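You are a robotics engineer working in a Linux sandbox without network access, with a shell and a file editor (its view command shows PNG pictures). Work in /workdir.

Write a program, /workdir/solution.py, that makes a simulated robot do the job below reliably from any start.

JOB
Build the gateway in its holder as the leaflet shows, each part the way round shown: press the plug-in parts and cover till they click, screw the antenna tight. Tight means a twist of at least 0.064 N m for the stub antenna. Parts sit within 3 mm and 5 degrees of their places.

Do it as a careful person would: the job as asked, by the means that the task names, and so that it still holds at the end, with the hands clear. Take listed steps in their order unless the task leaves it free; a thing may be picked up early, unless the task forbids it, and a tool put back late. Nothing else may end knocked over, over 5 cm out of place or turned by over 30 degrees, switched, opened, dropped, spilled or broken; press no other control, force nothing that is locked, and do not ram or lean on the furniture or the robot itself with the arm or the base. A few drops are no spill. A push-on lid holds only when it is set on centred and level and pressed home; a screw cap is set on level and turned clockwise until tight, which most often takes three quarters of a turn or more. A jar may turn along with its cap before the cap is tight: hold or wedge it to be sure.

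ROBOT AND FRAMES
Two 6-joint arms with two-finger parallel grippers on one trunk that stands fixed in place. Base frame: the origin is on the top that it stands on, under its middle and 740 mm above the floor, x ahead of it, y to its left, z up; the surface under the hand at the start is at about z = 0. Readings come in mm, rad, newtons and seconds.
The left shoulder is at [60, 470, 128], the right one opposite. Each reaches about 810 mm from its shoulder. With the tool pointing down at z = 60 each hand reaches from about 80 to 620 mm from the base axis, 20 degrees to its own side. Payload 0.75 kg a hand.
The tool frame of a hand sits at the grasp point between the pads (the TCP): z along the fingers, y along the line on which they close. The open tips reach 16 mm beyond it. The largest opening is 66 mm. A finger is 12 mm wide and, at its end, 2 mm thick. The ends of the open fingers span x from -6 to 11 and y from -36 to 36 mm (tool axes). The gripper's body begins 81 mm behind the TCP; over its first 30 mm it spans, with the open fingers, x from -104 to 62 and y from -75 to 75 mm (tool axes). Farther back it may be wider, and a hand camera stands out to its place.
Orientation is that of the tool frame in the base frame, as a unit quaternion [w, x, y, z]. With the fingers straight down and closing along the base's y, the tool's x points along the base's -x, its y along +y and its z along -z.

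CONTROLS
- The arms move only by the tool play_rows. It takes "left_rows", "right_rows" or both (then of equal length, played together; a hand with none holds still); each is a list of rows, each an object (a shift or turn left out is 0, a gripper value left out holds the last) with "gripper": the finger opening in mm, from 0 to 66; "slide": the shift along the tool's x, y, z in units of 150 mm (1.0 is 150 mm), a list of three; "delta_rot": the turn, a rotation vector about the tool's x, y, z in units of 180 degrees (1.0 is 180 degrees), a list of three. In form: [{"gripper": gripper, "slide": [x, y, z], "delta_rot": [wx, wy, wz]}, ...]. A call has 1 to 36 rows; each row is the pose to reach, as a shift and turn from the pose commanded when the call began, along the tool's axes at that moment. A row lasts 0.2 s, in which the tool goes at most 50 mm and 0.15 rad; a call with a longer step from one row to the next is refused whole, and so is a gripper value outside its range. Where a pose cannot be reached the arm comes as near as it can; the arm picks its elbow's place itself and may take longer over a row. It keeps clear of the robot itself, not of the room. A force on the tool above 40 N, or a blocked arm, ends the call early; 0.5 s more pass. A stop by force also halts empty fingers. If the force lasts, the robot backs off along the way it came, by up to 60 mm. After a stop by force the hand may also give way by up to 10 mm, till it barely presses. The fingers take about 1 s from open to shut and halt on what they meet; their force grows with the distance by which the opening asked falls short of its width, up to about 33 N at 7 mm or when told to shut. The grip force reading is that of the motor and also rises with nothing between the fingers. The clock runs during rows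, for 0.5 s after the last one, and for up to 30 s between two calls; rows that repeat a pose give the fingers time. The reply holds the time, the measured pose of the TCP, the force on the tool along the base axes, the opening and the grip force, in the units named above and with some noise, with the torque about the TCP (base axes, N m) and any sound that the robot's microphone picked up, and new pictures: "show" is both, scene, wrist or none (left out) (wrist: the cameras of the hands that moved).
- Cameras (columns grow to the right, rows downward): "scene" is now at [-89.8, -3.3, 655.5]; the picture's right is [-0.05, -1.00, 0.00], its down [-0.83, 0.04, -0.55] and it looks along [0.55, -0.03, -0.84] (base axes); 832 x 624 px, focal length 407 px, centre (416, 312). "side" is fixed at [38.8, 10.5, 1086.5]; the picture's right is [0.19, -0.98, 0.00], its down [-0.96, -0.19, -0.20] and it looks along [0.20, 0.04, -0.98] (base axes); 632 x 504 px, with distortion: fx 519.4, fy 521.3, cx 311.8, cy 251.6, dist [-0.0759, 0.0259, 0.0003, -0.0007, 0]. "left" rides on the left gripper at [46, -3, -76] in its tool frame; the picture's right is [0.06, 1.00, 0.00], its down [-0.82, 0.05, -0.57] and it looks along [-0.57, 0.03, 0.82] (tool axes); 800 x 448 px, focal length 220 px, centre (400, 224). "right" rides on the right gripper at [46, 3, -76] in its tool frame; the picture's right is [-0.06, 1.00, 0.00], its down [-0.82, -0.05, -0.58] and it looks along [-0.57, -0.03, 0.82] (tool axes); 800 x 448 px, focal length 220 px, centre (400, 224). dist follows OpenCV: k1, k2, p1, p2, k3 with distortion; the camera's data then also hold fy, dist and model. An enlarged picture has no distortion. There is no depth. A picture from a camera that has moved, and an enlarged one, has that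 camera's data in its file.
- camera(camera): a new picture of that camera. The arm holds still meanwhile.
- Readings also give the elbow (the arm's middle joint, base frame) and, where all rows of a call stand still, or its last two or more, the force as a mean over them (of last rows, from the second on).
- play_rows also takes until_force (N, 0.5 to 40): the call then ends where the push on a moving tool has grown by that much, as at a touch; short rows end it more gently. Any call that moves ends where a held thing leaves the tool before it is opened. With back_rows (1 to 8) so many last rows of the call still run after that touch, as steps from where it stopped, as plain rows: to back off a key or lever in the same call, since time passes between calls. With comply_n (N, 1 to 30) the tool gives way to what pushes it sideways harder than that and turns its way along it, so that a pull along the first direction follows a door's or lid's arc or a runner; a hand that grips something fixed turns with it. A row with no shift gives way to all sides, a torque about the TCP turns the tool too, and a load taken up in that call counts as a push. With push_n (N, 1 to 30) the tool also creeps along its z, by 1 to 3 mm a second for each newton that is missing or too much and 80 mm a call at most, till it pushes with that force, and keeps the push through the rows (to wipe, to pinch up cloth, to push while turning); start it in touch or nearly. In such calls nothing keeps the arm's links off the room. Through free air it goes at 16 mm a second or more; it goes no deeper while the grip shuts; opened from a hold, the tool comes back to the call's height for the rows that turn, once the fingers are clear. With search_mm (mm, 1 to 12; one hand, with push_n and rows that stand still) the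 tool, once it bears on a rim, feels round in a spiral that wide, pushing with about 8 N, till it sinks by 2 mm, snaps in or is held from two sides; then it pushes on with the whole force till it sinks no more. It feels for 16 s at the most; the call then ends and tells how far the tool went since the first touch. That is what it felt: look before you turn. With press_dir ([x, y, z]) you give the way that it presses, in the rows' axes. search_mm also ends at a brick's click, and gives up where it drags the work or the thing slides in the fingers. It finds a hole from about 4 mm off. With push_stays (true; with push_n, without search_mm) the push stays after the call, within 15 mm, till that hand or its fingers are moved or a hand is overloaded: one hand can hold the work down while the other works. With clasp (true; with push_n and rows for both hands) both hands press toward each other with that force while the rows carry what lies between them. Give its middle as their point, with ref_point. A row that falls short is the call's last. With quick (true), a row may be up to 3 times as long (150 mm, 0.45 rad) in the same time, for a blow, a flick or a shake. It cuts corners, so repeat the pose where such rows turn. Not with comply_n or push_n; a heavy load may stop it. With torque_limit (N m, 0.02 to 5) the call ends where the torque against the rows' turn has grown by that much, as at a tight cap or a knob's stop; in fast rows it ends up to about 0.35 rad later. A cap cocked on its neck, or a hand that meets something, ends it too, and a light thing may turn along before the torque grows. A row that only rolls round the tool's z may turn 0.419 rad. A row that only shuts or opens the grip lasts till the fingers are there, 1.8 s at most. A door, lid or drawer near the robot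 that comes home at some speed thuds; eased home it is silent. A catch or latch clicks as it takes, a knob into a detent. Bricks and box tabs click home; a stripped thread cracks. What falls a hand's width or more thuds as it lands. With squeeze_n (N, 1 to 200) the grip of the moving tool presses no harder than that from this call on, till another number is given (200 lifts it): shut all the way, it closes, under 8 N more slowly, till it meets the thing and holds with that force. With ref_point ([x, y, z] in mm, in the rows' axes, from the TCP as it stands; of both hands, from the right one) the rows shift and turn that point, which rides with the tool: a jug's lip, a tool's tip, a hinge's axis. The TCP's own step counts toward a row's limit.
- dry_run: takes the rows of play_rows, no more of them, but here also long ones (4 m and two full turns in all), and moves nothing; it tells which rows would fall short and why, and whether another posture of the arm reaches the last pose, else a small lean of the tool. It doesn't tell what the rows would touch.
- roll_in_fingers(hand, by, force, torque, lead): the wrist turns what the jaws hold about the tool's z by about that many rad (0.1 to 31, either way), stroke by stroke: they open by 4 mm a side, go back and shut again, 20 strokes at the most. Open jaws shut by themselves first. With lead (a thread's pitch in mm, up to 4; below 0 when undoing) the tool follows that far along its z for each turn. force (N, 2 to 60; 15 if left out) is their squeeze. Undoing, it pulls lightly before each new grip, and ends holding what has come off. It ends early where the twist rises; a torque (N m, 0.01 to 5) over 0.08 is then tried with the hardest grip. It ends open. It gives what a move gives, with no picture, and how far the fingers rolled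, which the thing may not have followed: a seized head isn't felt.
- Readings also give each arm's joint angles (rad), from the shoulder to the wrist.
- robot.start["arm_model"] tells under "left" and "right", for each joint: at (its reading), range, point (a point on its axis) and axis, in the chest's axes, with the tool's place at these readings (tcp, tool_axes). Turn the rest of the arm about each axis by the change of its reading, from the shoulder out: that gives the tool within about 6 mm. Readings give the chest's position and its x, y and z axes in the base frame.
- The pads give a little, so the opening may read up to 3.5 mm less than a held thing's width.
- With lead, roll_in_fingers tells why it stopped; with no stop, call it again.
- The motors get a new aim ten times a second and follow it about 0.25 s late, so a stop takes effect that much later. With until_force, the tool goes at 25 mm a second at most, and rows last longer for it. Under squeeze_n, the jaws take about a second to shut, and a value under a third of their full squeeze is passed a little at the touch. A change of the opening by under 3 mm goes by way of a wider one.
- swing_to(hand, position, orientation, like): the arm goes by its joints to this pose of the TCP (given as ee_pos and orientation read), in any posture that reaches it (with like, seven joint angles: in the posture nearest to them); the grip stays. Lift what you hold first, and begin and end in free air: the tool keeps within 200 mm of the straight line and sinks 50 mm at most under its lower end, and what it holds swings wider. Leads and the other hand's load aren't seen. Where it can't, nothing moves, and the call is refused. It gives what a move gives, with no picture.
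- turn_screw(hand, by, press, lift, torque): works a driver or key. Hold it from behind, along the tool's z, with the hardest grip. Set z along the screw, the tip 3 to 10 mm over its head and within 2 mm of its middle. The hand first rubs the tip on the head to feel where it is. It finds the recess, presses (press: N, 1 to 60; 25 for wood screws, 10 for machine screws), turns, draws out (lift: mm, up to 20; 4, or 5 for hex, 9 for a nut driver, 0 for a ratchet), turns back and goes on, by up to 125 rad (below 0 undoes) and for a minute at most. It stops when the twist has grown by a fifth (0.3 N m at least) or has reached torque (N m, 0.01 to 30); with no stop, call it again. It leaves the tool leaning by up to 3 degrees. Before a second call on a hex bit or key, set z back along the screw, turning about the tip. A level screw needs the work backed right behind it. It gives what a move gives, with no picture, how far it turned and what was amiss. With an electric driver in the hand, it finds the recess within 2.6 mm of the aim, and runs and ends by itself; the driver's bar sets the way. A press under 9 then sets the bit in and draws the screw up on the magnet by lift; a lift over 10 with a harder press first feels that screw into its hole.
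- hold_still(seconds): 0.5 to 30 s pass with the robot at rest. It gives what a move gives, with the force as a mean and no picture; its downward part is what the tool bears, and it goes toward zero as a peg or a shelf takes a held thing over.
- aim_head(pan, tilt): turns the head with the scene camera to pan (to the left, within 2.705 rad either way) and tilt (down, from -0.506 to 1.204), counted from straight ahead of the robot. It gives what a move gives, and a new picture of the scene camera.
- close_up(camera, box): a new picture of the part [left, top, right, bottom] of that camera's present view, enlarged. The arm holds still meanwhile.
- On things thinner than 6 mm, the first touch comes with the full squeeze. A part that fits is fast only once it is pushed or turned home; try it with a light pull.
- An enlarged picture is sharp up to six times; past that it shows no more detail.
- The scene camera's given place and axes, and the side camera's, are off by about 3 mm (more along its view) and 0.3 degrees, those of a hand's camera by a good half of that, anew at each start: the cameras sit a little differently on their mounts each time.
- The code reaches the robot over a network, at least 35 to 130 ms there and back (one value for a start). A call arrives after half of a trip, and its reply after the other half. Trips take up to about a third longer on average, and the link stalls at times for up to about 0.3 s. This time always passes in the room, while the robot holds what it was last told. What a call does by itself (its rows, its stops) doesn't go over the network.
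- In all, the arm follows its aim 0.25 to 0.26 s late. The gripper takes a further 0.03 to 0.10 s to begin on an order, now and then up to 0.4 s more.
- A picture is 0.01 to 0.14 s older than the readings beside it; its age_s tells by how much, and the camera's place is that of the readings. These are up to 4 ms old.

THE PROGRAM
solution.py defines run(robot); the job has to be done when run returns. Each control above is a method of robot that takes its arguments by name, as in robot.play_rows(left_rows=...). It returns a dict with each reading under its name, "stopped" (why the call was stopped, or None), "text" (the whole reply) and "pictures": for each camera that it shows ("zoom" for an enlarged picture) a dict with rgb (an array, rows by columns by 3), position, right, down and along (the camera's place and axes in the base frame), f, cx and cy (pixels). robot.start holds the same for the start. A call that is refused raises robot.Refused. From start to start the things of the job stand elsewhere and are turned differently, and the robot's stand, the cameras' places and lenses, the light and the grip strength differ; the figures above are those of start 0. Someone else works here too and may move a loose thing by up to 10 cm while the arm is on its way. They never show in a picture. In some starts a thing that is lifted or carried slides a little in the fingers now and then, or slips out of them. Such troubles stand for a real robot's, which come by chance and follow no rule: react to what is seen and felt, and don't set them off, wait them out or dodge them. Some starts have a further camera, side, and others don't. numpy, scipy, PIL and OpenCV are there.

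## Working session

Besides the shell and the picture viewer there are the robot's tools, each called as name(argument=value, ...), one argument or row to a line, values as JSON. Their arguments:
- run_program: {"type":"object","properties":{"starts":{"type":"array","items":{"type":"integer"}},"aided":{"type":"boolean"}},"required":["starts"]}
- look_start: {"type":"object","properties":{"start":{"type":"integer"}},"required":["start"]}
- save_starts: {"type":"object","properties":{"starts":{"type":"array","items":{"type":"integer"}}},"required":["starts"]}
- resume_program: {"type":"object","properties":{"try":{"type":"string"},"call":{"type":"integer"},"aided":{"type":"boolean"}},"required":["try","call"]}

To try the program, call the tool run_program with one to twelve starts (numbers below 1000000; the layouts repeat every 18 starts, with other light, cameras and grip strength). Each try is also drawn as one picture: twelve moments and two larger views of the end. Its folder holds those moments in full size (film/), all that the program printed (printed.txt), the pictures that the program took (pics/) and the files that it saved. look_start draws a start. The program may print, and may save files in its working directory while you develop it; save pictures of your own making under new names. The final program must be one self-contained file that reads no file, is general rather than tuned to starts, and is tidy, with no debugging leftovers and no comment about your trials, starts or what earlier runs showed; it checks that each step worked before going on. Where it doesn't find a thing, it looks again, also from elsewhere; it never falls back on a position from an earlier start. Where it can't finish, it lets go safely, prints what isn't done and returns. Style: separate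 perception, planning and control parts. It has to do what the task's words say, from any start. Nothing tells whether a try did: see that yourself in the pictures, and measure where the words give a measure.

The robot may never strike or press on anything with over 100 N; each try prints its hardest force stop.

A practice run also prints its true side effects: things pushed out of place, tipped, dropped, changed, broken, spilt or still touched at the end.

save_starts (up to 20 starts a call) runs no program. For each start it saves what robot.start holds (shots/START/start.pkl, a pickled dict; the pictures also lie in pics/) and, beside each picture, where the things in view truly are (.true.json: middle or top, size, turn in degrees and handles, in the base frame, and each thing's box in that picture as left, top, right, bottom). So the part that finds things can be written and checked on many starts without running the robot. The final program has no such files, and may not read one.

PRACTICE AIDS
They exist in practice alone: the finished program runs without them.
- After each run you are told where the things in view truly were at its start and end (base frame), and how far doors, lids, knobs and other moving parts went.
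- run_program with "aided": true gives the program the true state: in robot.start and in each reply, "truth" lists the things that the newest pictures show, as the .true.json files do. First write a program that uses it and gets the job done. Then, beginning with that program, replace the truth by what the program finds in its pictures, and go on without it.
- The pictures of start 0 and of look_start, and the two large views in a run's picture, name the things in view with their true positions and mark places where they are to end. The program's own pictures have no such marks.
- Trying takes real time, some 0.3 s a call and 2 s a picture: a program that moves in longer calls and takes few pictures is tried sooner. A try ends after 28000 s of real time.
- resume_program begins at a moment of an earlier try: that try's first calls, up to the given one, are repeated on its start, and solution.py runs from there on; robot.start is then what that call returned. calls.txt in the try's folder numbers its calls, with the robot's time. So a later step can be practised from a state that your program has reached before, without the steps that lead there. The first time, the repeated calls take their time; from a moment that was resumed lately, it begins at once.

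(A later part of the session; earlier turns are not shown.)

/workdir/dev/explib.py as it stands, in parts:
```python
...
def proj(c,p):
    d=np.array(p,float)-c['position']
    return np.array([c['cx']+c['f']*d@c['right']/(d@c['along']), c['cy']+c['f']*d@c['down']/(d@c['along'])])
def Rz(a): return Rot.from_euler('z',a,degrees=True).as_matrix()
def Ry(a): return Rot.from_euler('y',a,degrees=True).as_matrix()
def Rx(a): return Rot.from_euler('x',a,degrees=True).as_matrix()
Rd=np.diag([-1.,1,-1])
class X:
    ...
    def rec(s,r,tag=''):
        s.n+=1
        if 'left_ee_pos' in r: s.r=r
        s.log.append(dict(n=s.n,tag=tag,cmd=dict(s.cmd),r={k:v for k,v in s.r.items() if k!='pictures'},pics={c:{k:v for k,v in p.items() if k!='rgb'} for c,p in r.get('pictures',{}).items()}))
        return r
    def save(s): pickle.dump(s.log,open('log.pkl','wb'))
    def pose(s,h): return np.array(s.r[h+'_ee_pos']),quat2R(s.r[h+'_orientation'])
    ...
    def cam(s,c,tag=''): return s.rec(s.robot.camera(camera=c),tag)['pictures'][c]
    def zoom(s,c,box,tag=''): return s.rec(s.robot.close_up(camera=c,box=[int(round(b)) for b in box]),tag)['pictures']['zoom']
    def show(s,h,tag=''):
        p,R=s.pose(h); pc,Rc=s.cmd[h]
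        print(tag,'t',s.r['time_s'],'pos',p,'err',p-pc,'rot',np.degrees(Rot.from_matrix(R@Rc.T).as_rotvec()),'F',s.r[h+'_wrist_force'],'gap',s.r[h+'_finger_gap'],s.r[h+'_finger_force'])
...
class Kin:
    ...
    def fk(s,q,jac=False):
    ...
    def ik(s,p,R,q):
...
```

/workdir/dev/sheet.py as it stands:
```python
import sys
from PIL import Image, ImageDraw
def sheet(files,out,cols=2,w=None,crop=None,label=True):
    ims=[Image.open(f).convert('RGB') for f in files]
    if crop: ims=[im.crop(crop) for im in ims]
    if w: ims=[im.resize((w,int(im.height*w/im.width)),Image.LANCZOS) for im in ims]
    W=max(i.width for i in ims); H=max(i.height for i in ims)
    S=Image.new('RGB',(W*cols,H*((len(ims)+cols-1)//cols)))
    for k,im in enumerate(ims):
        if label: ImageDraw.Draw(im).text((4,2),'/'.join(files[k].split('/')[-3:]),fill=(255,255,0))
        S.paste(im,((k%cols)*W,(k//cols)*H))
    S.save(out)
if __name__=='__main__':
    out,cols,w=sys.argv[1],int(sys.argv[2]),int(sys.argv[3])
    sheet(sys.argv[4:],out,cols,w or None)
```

View /workdir/view/a.png

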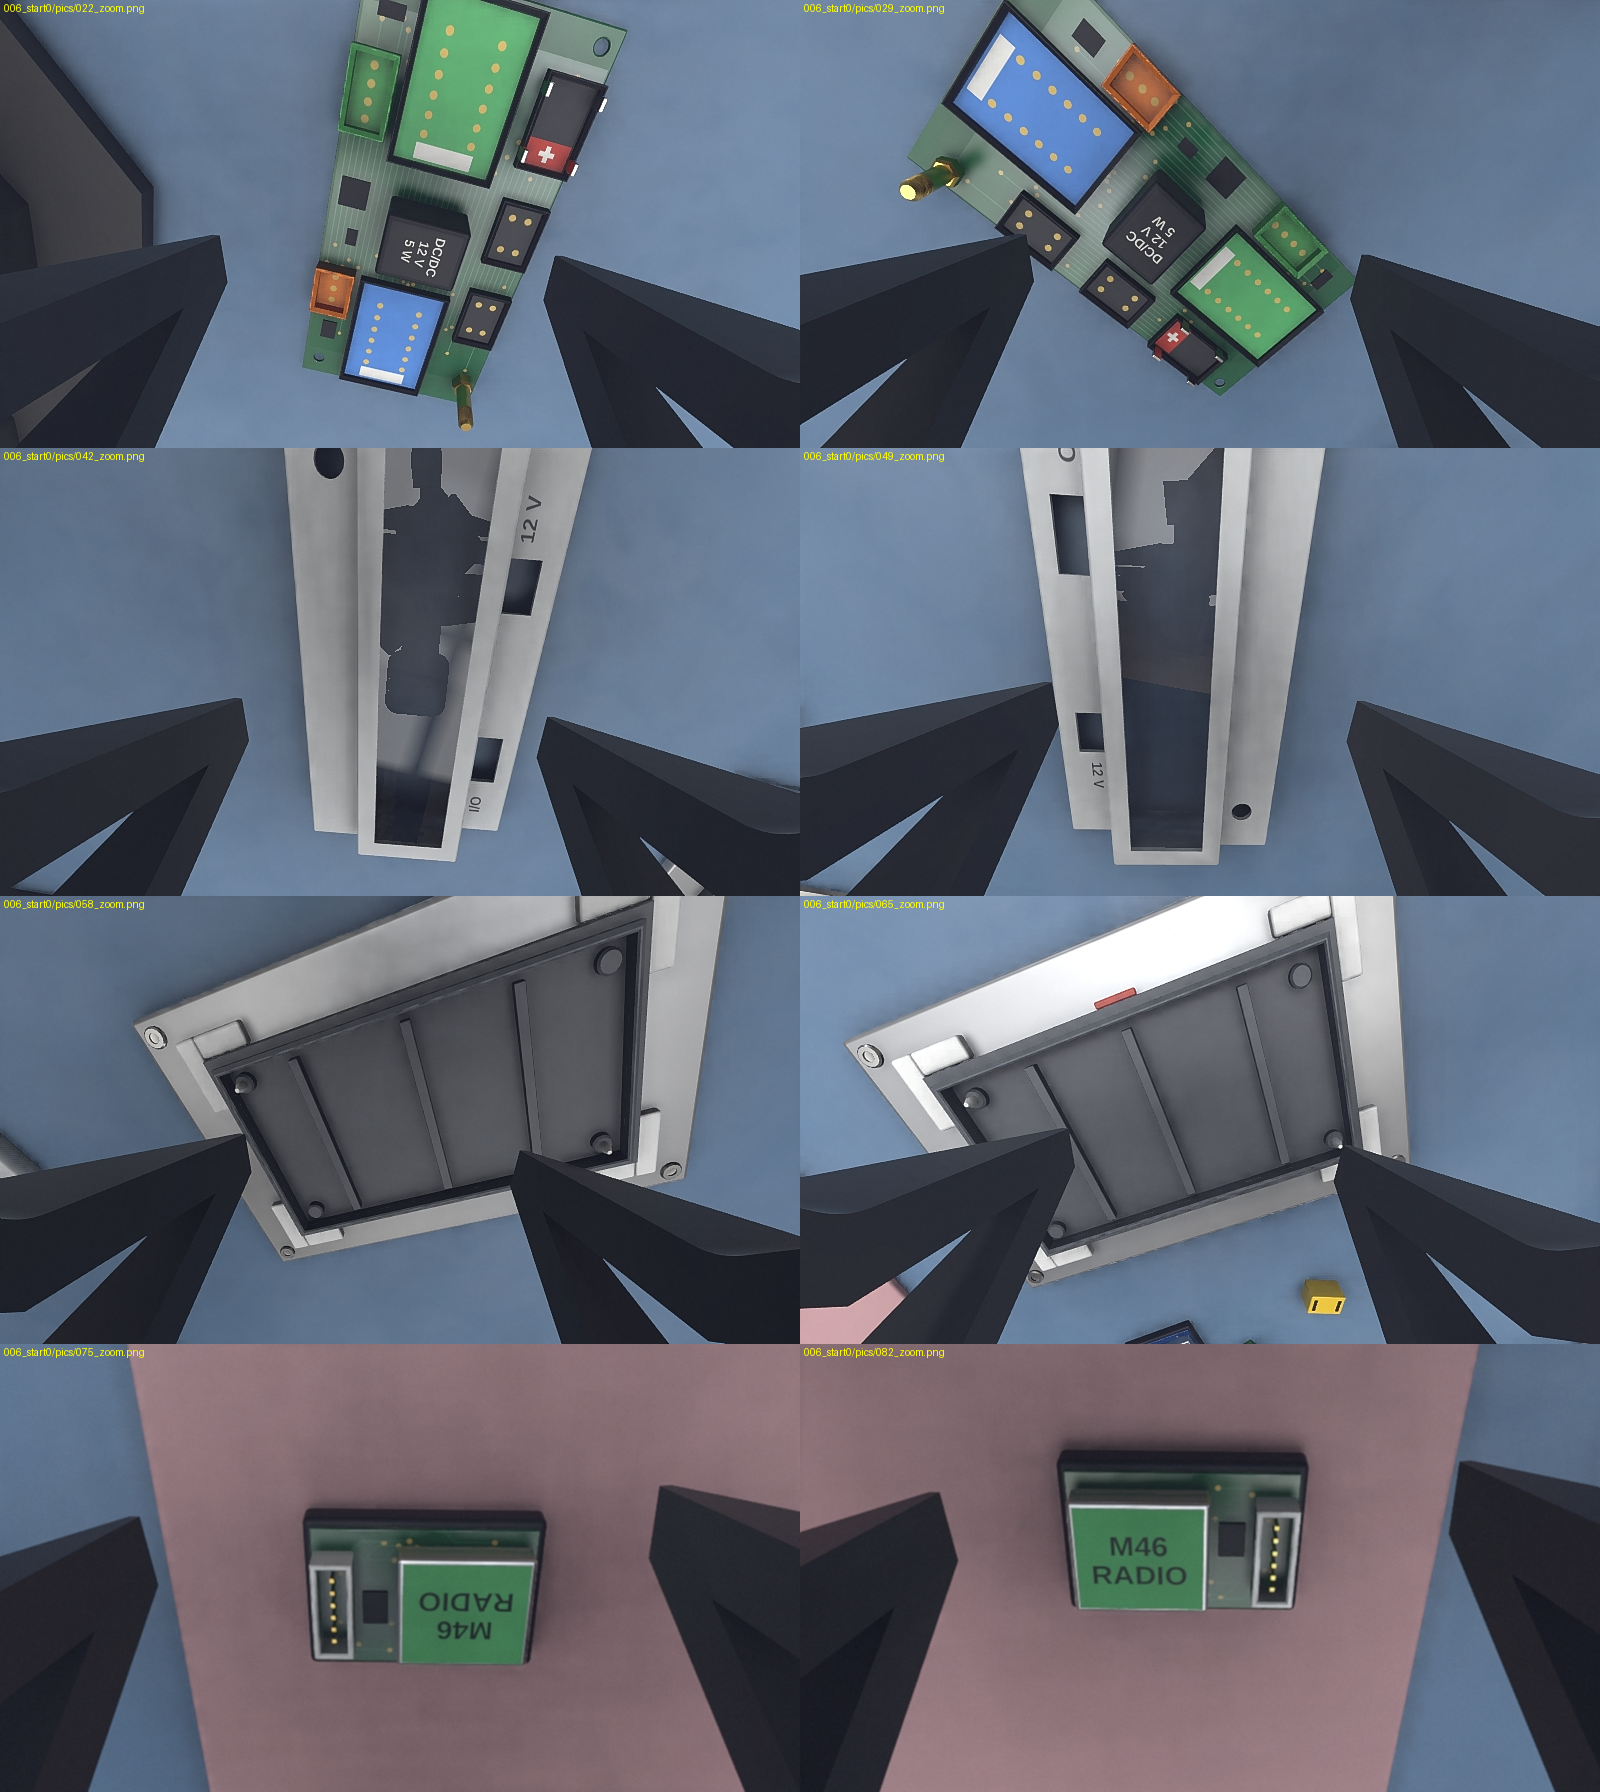

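```bash
cd /workdir; cat >> dev/explib.py <<'EOF'
class X2(X):
    def __init__(s,robot):
        X.__init__(s,robot); s.K={h:Kin(robot.start,h) for h in('left','right')}
    def q(s,h): return np.array(s.r[h+'_joint angles'])[Kin.J]
    def solve(s,h,p,R):
        k=s.K[h]; sg=1 if h=='right' else -1
        az=np.arctan2(p[1]+sg*470,p[0]-60)*sg
        best=None
        for q6 in (-2,0,2):
            q,e=k.ik(p,R,[az,0.2,1.5,0,1.4,q6]); q[5]=(q[5]+np.pi)%(2*np.pi)-np.pi
            if e<0.1 and (q>k.lim[:,0]).all() and (q<k.lim[:,1]).all(): return q
        return None
    def play(s,h,poses,grip=None,tag='',**kw):
        while poses:
            ch,poses=poses[:36],poses[36:]
            p0,R0=s.cmd[h]; rows=[]
            for p,R in ch:
                row=dict(slide=(R0.T@(p-p0)/150).tolist(),delta_rot=(Rot.from_matrix(R0.T@R).as_rotvec()/np.pi).tolist())
                if grip is not None: row['gripper']=float(grip)
                rows.append(row)
            r=s.robot.play_rows(**{h+'_rows':rows},**kw); s.cmd[h]=ch[-1]
            if r['stopped']: print('STOP',r['stopped'])
            s.rec(r,tag)
        return r
    def goto(s,h,p,R,grip=None,quick=True):
        k=s.K[h]; q1=s.solve(h,np.array(p,float),R)
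        if q1 is None: print('no ik',p); return None
        p0,R0=s.cmd[h]
        q0,_=k.ik(p0,R0,s.q(h))
        n=1
        while True:
            P=[(p0,R0)]
            for i in range(1,n+1):
                f=i/n; pp,RR=k.fk(q0+(q1-q0)*f); pp[2]=max(pp[2],p0[2]+(p[2]-p0[2])*f); P.append((pp,RR))
            if all(np.linalg.norm(a[0]-b[0])<(60 if quick else 45) and Rot.from_matrix(a[1].T@b[1]).magnitude()<(0.4 if quick else 0.14) for a,b in zip(P,P[1:])): break
            n+=1
        return s.play(h,P[1:]+[P[-1]],grip,**(dict(quick=True) if quick else {}))
EOF
cat > dev/e3.py <<'EOF'
def run(robot):
    x=X2(robot); t0=time.time()
    x.goto('right',[280,-520,300],Rd); x.show('right'); x.goto('left',[250,480,300],Rd); x.show('left')
    T=robot.start['truth']
    def views(h,t,dz,yaws,zf,back=0):
        p=np.array(t['centre']); sh=np.array([60,470 if h=='left' else -470])
        first=True
        for yw,tilt in yaws:
            R=Rz(t['yaw']+yw)@Rd@Ry(tilt); q=p-R[:,2]*dz-R[:,0]*back
            if x.solve(h,q,R) is None: print('skip',t['name'],yw); continue
            if first: x.goto(h,q+[0,0,60],R); first=False
            x.goto(h,q,R,grip=66); x.show(h,t['name'])
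            c=x.cam(h,t['name']); u=proj(c,p)
            for z in zf:
                a,b=400/z,224/z; uu=np.clip(u,[a,b],[800-a,448-b])
                x.zoom(h,[uu[0]-a,uu[1]-b,uu[0]+a,uu[1]+b],t['name'])
        x.goto(h,x.cmd[h][0]+[0,0,70],x.cmd[h][1])
    done=set()
    for t in T:
        n=t['name']
        if n in('input module','relay','backup cell','signal terminal','power terminal','stub antenna') and n not in done:
            done.add(n)
            views('right',t,75 if n=='stub antenna' else 55,[(30,0),(120,0),(210,0),(300,0)],[3.0 if n in('input module','stub antenna') else 4.2],15)
    # gripper seen by the scene camera
    for R in (Rz(90)@Rd@Rx(0),Rz(0)@Rd,Rz(90)@Rd@Rx(-40),Rz(90)@Rd@Rx(40)):
        if x.goto('right',[300,-100,250],R,grip=30) is None: continue
        c=x.cam('scene','gripper'); u=proj(c,x.pose('right')[0]-R[:,2]*60)
        x.zoom('scene',[u[0]-130,u[1]-100,u[0]+130,u[1]+100],'gripper')
    x.save(); print(time.time()-t0)
EOF
cat dev/explib.py dev/e3.py > solution.py
```

```text
(no output)
```

run_program(
  starts=[9],
  aided=true,
)

```text
start 9: the program ran to its end; ended at 57 s after 71 calls; force stops 0; side effects: none; picture: runs/007_start9/film.png
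truly, at the start (base frame, mm): main board middle [132.0, 147.0, 16.0], turned -71.0 degrees; radio module middle [460.0, -156.0, 11.0], turned 15.0 degrees; input module middle [512.0, -268.0, 7.0], turned 39.0 degrees; relay middle [390.0, -225.0, 15.0], turned -150.0 degrees; relay middle [431.0, 179.0, 8.0], turned 75.0 degrees; backup cell middle [475.0, 26.0, 7.0], turned 94.0 degrees; gateway cover middle [408.0, 305.0, 19.0], turned -92.0 degrees; signal terminal middle [321.0, -263.0, 19.0], turned -92.0 degrees; power terminal middle [439.0, -12.0, 13.0], turned -49.0 degrees; stub antenna middle [404.0, -315.0, 35.0], turned -93.0 degrees; gateway housing middle [329.0, 50.0, 16.0], turned -90.0 degrees; kitting mat middle [334.0, -235.0, 8.0], turned -93.0 degrees; gateway leaflet middle [664.0, -4.0, 133.0], turned -99.0 degrees
truly, at the end (base frame, mm): main board middle [132.0, 147.0, 16.0], turned -71.0 degrees; radio module middle [460.0, -156.0, 11.0], turned 15.0 degrees; input module middle [512.0, -268.0, 7.0], turned 39.0 degrees; relay middle [390.0, -225.0, 15.0], turned -150.0 degrees; relay middle [431.0, 179.0, 8.0], turned 75.0 degrees; backup cell middle [475.0, 26.0, 7.0], turned 94.0 degrees; gateway cover middle [408.0, 305.0, 19.0], turned -92.0 degrees; signal terminal middle [321.0, -263.0, 19.0], turned -92.0 degrees; power terminal middle [439.0, -12.0, 13.0], turned -49.0 degrees; stub antenna middle [404.0, -315.0, 35.0], turned -93.0 degrees; gateway housing middle [329.0, 50.0, 16.0], turned -90.0 degrees; kitting mat middle [334.0, -235.0, 8.0], turned -93.0 degrees
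9.8 300. ] err [ 0.8 -0.2  0. ] rot [-0.46 -0.34 -0.11] F [4.0, -1.4, 3.8] gap 65.9 0.0
input module t 8.8 pos [ 518.5 -252.3   67. ] err [1.12 1.7  5.  ] rot [ 0.77 -0.31 -0.35] F [1.2, 1.0, 3.3] gap 65.9 0.0
input module t 10.6 pos [ 499.2 -261.2   54.6] err [ 1.2   1.42 -7.4 ] rot [ 0.3   0.99 -0.45] F [10.2, 4.8, -2.3] gap 65.9 0.0
input module t 14.1 pos [ 504.8 -277.8   54.3] err [-1.82  4.2  -7.7 ] rot [0.43 0.99 0.64] F [6.9, 4.0, -1.2] gap 65.9 0.1
input module t 15.9 pos [ 523.1 -271.    62. ] err [-2.9   2.38 -0.  ] rot [ 0.55  0.48 -0.32] F [-9.9, -4.0, -0.8] gap 65.9 0.0
relay t 20.2 pos [ 385.1 -237.3   75.3] err [2.6  0.69 5.3 ] rot [ 1.17 -0.65  0.  ] F [2.3, 0.3, 3.0] gap 65.9 0.1
relay t 22.1 pos [ 399.3 -230.8   71.1] err [-3.69  1.7   1.1 ] rot [ 0.61  0.07 -0.13] F [-6.8, -4.5, -2.0] gap 65.9 0.0
relay t 23.9 pos [ 396.2 -213.4   71.4] err [-1.3  -1.39  1.4 ] rot [ 0.4   0.23 -0.51] F [-3.9, -3.9, 0.4] gap 65.9 0.1
relay t 25.7 pos [ 378.4 -216.4   66.7] err [ 1.39  1.1  -3.3 ] rot [ 0.01  0.47 -0.6 ] F [6.8, 4.5, -2.4] gap 65.9 0.1
skip backup cell 30
skip backup cell 120
skip backup cell 210
skip backup cell 300
signal terminal t 32.3 pos [ 329.2 -273.3   79.1] err [1.16 2.94 5.1 ] rot [ 0.88 -0.53  0.25] F [1.5, 1.5, 3.5] gap 65.9 0.0
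signal terminal t 34.1 pos [ 333.2 -258.9   74.7] err [-1.04 -2.94  0.7 ] rot [ 0.42  0.22 -0.71] F [-4.2, -4.1, -0.8] gap 65.9 0.0
signal terminal t 36.0 pos [ 315.7 -248.7   73.4] err [ 1.74  1.06 -0.6 ] rot [ 0.22  0.14 -0.58] F [6.1, 5.3, -1.1] gap 65.9 0.2
signal terminal t 37.8 pos [ 308.2 -267.2   74.1] err [0.44 2.84 0.1 ] rot [0.31 0.19 0.24] F [3.4, 4.4, -0.6] gap 65.9 0.1
skip power terminal 30
skip power terminal 120
no ik [424.82  -7.12 128.  ]
power terminal t 41.6 pos [422.9 -10.5  61.4] err [-1.92 -3.38 -6.6 ] rot [-0.94  0.62  0.36] F [-5.3, -5.5, -0.7] gap 65.9 0.1
power terminal t 42.6 pos [423.6  -9.3  63.2] err [-10.52  16.88  -4.8 ] rot [ -0.87  -0.31 -89.64] F [-3.2, -5.4, -1.8] gap 65.9 0.1
no ik [434.12 -26.18 138.  ]
stub antenna t 47.0 pos [172.4 -11.  111.2] err [-238.41  317.37    1.2 ] rot [  1.21  -0.47 -35.76] F [-0.5, 1.2, 2.8] gap 65.9 0.0
stub antenna t 48.8 pos [187.3  -2.6 105.8] err [-230.07  305.59   -4.2 ] rot [  0.08  -0.34 -36.18] F [-3.6, -10.0, -2.3] gap 65.9 0.1
stub antenna t 50.6 pos [178.2  13.5 105.7] err [-218.99  315.13   -4.3 ] rot [ -0.08  -0.36 -36.41] F [-2.7, -11.9, -1.8] gap 65.9 0.0
skip stub antenna 300
no ik [300, -100, 250]
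91.19771099090576
```

```bash
cd /workdir; ls runs/007*/pics | grep png | tr '\n' ' '
```

```text
000_left.png 000_right.png 000_scene.png 000_side.png 006_right.png 007_zoom.png 009_right.png 010_zoom.png 013_right.png 014_zoom.png 016_right.png 017_zoom.png 022_right.png 023_zoom.png 025_right.png 026_zoom.png 028_right.png 029_zoom.png 032_right.png 033_zoom.png 039_right.png 040_zoom.png 042_right.png 043_zoom.png 045_right.png 046_zoom.png 049_right.png 050_zoom.png 053_right.png 054_zoom.png 056_right.png 057_zoom.png 061_right.png 062_zoom.png 064_right.png 065_zoom.png 067_right.png 068_zoom.png 072_scene.png 073_zoom.png 075_scene.png 076_zoom.png 078_scene.png 079_zoom.png 
```

```bash
cd /workdir/dev; cat > t1.py <<'EOF'
from explib import *
L=pickle.load(open('../runs/007_start9/log.pkl','rb'))
for e in L:
    t=e['r']['text']
    extra=[l for l in t.split('\n') if not l.startswith(('left_','right_','chest','head','time_s'))]
    if extra: print(e['n'],e['tag'],extra, e['r']['right_joint angles'])
print(L[-1]['r'].keys())
EOF
python3 t1.py | cut -c1-600 | awk '!s[$0]++' | head -20; cd ..;  d=runs/007_start9/pics; python3 dev/sheet.py view/a.png 2 0 $d/010_zoom.png $d/023_zoom.png $d/040_zoom.png $d/046_zoom.png $d/054_zoom.png $d/073_zoom.png
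```

```text
1  ["right joints allow a turn about the tool's z of: [3.316, -2.793]"] [-0.25, -0.407, 0.0, 1.745, 0.023, 1.808, -0.243]
2  ["left joints allow a turn about the tool's z of: [2.967, -2.967]"] [-0.25, -0.408, 0.0, 1.747, 0.023, 1.808, -0.243]
3  ["right joints allow a turn about the tool's z of: [3.84, -2.269]"] [0.438, 0.538, 0.0, 1.147, 0.01, 1.464, -0.764]
4  ["right joints allow a turn about the tool's z of: [3.84, -2.269]"] [0.438, 0.586, 0.0, 1.248, 0.01, 1.297, -0.764]
5 input module ["right joints allow a turn about the tool's z of: [3.84, -2.269]"] [0.438, 0.586, 0.0, 1.248, 0.01, 1.297, -0.764]
6 input module ["right joints allow a turn about the tool's z of: [3.84, -2.269]"] [0.438, 0.586, 0.0, 1.248, 0.01, 1.297, -0.764]
7  ["right joints allow a turn about the tool's z of: [5.411, -0.698]"] [0.44, 0.543, 0.0, 1.368, 0.01, 1.244, -2.332]
8 input module ["right joints allow a turn about the tool's z of: [5.411, -0.698]"] [0.44, 0.543, 0.0, 1.368, 0.01, 1.244, -2.332]
9 input module ["right joints allow a turn about the tool's z of: [5.411, -0.698]"] [0.44, 0.543, 0.0, 1.368, 0.01, 1.244, -2.332]
10  ["right joints allow a turn about the tool's z of: [0.698, -5.236]"] [0.401, 0.538, 0.0, 1.379, 0.016, 1.239, 2.32]
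11 input module ["right joints allow a turn about the tool's z of: [0.698, -5.236]"] [0.401, 0.538, 0.0, 1.379, 0.016, 1.239, 2.32]
12 input module ["right joints allow a turn about the tool's z of: [0.698, -5.236]"] [0.401, 0.538, 0.0, 1.379, 0.016, 1.239, 2.32]
13  ["right joints allow a turn about the tool's z of: [2.269, -3.665]"] [0.4, 0.59, 0.0, 1.258, 0.014, 1.299, 0.768]
14 input module ["right joints allow a turn about the tool's z of: [2.269, -3.665]"] [0.4, 0.59, 0.0, 1.258, 0.014, 1.299, 0.768]
15 input module ["right joints allow a turn about the tool's z of: [2.269, -3.665]"] [0.4, 0.59, 0.0, 1.258, 0.014, 1.299, 0.768]
16  ["right joints allow a turn about the tool's z of: [2.269, -3.665]"] [0.4, 0.569, 0.0, 1.103, 0.014, 1.499, 0.766]
17  ["right joints allow a turn about the tool's z of: [0.349, -5.76]"] [0.616, 0.178, 0.0, 1.681, 0.01, 1.283, 2.704]
18  ["right joints allow a turn about the tool's z of: [0.349, -5.76]"] [0.618, 0.229, 0.0, 1.796, 0.01, 1.094, 2.705]
19 relay ["right joints allow a turn about the tool's z of: [0.349, -5.76]"] [0.618, 0.229, 0.0, 1.796, 0.01, 1.094, 2.705]
20 relay ["right joints allow a turn about the tool's z of: [0.349, -5.76]"] [0.618, 0.229, 0.0, 1.796, 0.01, 1.094, 2.705]
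```

View /workdir/view/a.png

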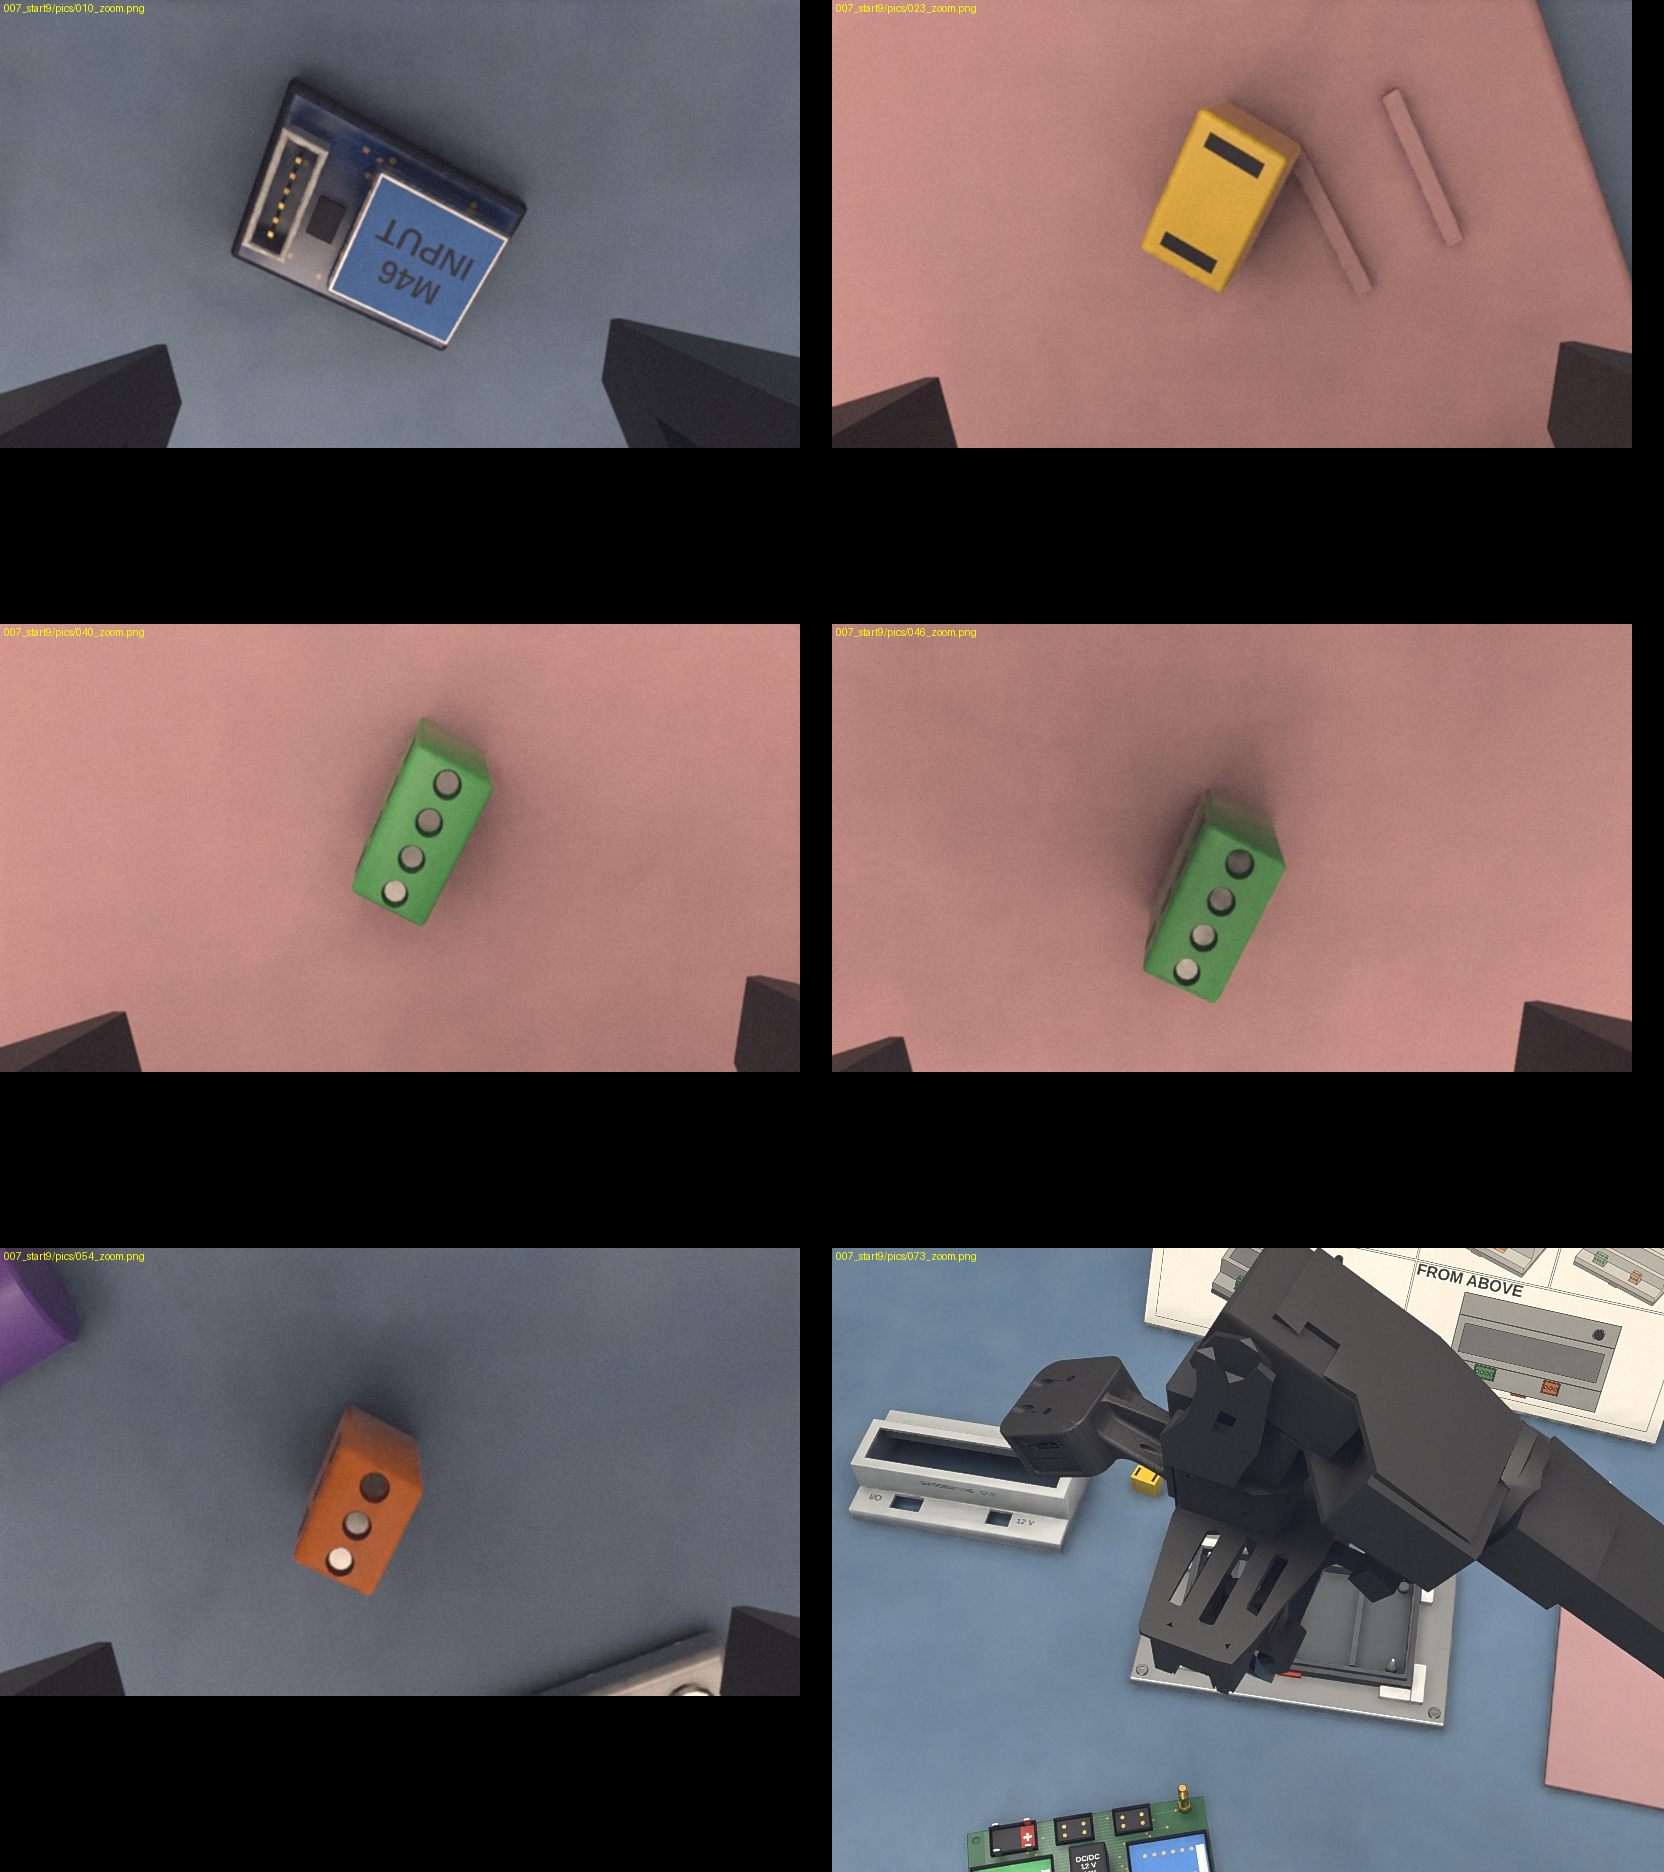

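```bash
cd /workdir/dev; cat > t1.py <<'EOF'
from explib import *
L=pickle.load(open('../runs/007_start9/log.pkl','rb'))
for e in L[42:54]:
    t=e['r']['text']
    extra=[l for l in t.split('\n') if not l.startswith(('left_','right_','chest','head','time_s','right joints allow'))]
    print(e['n'],e['tag'],extra, e['r']['right_joint angles'],e['r']['stopped'],e['r']['time_s'])
print(L[-1]['r'].keys())
EOF
python3 t1.py | cut -c1-600; sed -n 40,56p ../runs/007_start9/calls.txt
```

```text
43 signal terminal [] [0.681, 0.01, 0.0, 2.098, 0.007, 1.031, -2.958] None 37.8
44 signal terminal [] [0.681, 0.01, 0.0, 2.098, 0.007, 1.031, -2.958] None 37.8
45  [] [0.681, -0.086, 0.0, 1.974, 0.007, 1.265, -2.958] None 39.2
46  [] [0.904, 1.086, 0.0, 0.332, -0.003, 1.744, -1.915] None 41.6
47 power terminal [] [0.904, 1.086, 0.0, 0.332, -0.003, 1.744, -1.915] None 41.6
48 power terminal [] [0.904, 1.086, 0.0, 0.332, -0.003, 1.744, -1.915] None 41.6
49  ['right hand out of reach, approached as far as the arm can: row 1 (row 1: the arm is stretched; short by 3.0 mm and 0.401 rad)'] [0.904, 1.086, 0.0, 0.326, -0.003, 1.744, -1.915] None 42.6
50 power terminal ['right hand out of reach, approached as far as the arm can: row 1 (row 1: the arm is stretched; short by 3.0 mm and 0.401 rad)'] [0.904, 1.086, 0.0, 0.326, -0.003, 1.744, -1.915] None 42.6
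51 power terminal ['right hand out of reach, approached as far as the arm can: row 1 (row 1: the arm is stretched; short by 3.0 mm and 0.401 rad)'] [0.904, 1.086, 0.0, 0.326, -0.003, 1.744, -1.915] None 42.6
52  ['right hand out of reach, approached as far as the arm can: row 12 (row 12: joint 6 at its end (1 is at the shoulder); short by 10.0 mm and 0.157 rad)'] [1.333, 0.4, 0.0, 1.244, -0.009, 1.508, 3.056] None 46.0
53  [] [1.335, 0.417, 0.0, 1.379, -0.009, 1.325, 3.058] None 47.0
54 stub antenna [] [1.335, 0.417, 0.0, 1.379, -0.009, 1.325, 3.058] None 47.0
dict_keys(['stopped', 'text', 'time_s', 'left_ee_pos', 'left_orientation', 'left_wrist_force', 'left_torque', 'left_finger_gap', 'left_finger_force', 'left_joint angles', 'left_elbow', 'right_ee_pos', 'right_orientation', 'right_wrist_force', 'right_torque', 'right_finger_gap', 'right_finger_force', 'right_joint angles', 'right_elbow', 'right hand out of reach, approached as far as the arm can', "right joints allow a turn about the tool's z of", 'chest position', 'chest axes', 'head pan, tilt', 'truth'])
40 36.1 s camera
41 36.2 s close_up
42 37.8 s play_rows
43 37.9 s camera
44 38.0 s close_up
45 39.2 s play_rows
46 41.6 s play_rows
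47 41.6 s camera
48 41.8 s close_up
49 42.6 s play_rows
50 42.7 s camera
51 42.8 s close_up
52 46.0 s play_rows
53 47.0 s play_rows
54 47.1 s camera
55 47.2 s close_up
56 48.8 s play_rows
```

```bash
cd /workdir/dev; cat > dl.py <<'EOF'
import numpy as np, json, pickle, glob, cv2
from PIL import Image
from explib import *
def loadpic(path):
    j=json.load(open(path[:-4]+'.json')); j={k:(np.array(v) if isinstance(v,list) else v) for k,v in j.items()}
    j['rgb']=np.array(Image.open(path).convert('RGB')); return j
def runpics(run):
    """pictures of an experiment with the log entry that took them"""
    L=pickle.load(open(f'/workdir/runs/{run}/log.pkl','rb'))
    files=sorted(f for f in glob.glob(f'/workdir/runs/{run}/pics/*.png') if not f.split('/')[-1].startswith('000'))
    E=[e for e in L if e['pics']]
    assert len(E)==len(files),(len(E),len(files))
    return list(zip(files,E))
def truth(start):
    seen={}
    for f in sorted(glob.glob(f'/workdir/shots/{start%18}/pics/*.true.json')):
        for t in json.load(open(f))['things']: seen[(t['name'],tuple(t['centre']))]=t
    return list(seen.values())
def Tof(R,p):
    T=np.eye(4); T[:3,:3]=R; T[:3,3]=p; return T
def ortho(c,T,x0,x1,y0,y1,z,s,grid=10):
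    xs=np.arange(x0,x1,1/s); ys=np.arange(y1,y0,-1/s); X_,Y_=np.meshgrid(xs,ys)
    P=np.stack([X_,Y_,X_*0+z],-1)@T[:3,:3].T+T[:3,3]-c['position']
    d=P@c['along']; u=c['cx']+c['f']*(P@c['right'])/d-.5; v=c['cy']+c['f']*(P@c['down'])/d-.5
    im=cv2.remap(c['rgb'],u.astype('f4'),v.astype('f4'),cv2.INTER_CUBIC)
    if grid:
        ov=im.copy()
        for x in np.arange(np.ceil(x0/grid)*grid,x1,grid):
            i=int(round((x-x0)*s)); cv2.line(ov,(i,0),(i,im.shape[0]),(255,255,0),1); cv2.putText(im,'%g'%x,(i+2,12),0,.4,(255,255,255))
        for y in np.arange(np.ceil(y0/grid)*grid,y1,grid):
            i=int(round((y1-y)*s)); cv2.line(ov,(0,i),(im.shape[1],i),(255,255,0),1); cv2.putText(im,'%g'%y,(2,i-2),0,.4,(255,255,255))
        im=cv2.addWeighted(im,.72,ov,.28,0)
    return im
EOF
cat > t2.py <<'EOF'
from dl import *
c=loadpic('../runs/006_start11/pics/004_zoom.png')
a=ortho(c,Tof(Rz(-139),[83,231,0]),-80,80,-45,45,1.6,10)
c=loadpic('../runs/006_start0/pics/014_zoom.png')
b=ortho(c,Tof(Rz(-90),[279,0,0]),-115,115,-80,80,8,1600/230)
Image.fromarray(np.vstack([a,b[:,:1600]])).save('../view/a.png')
EOF
python3 t2.py
```

```text
(no output)
```

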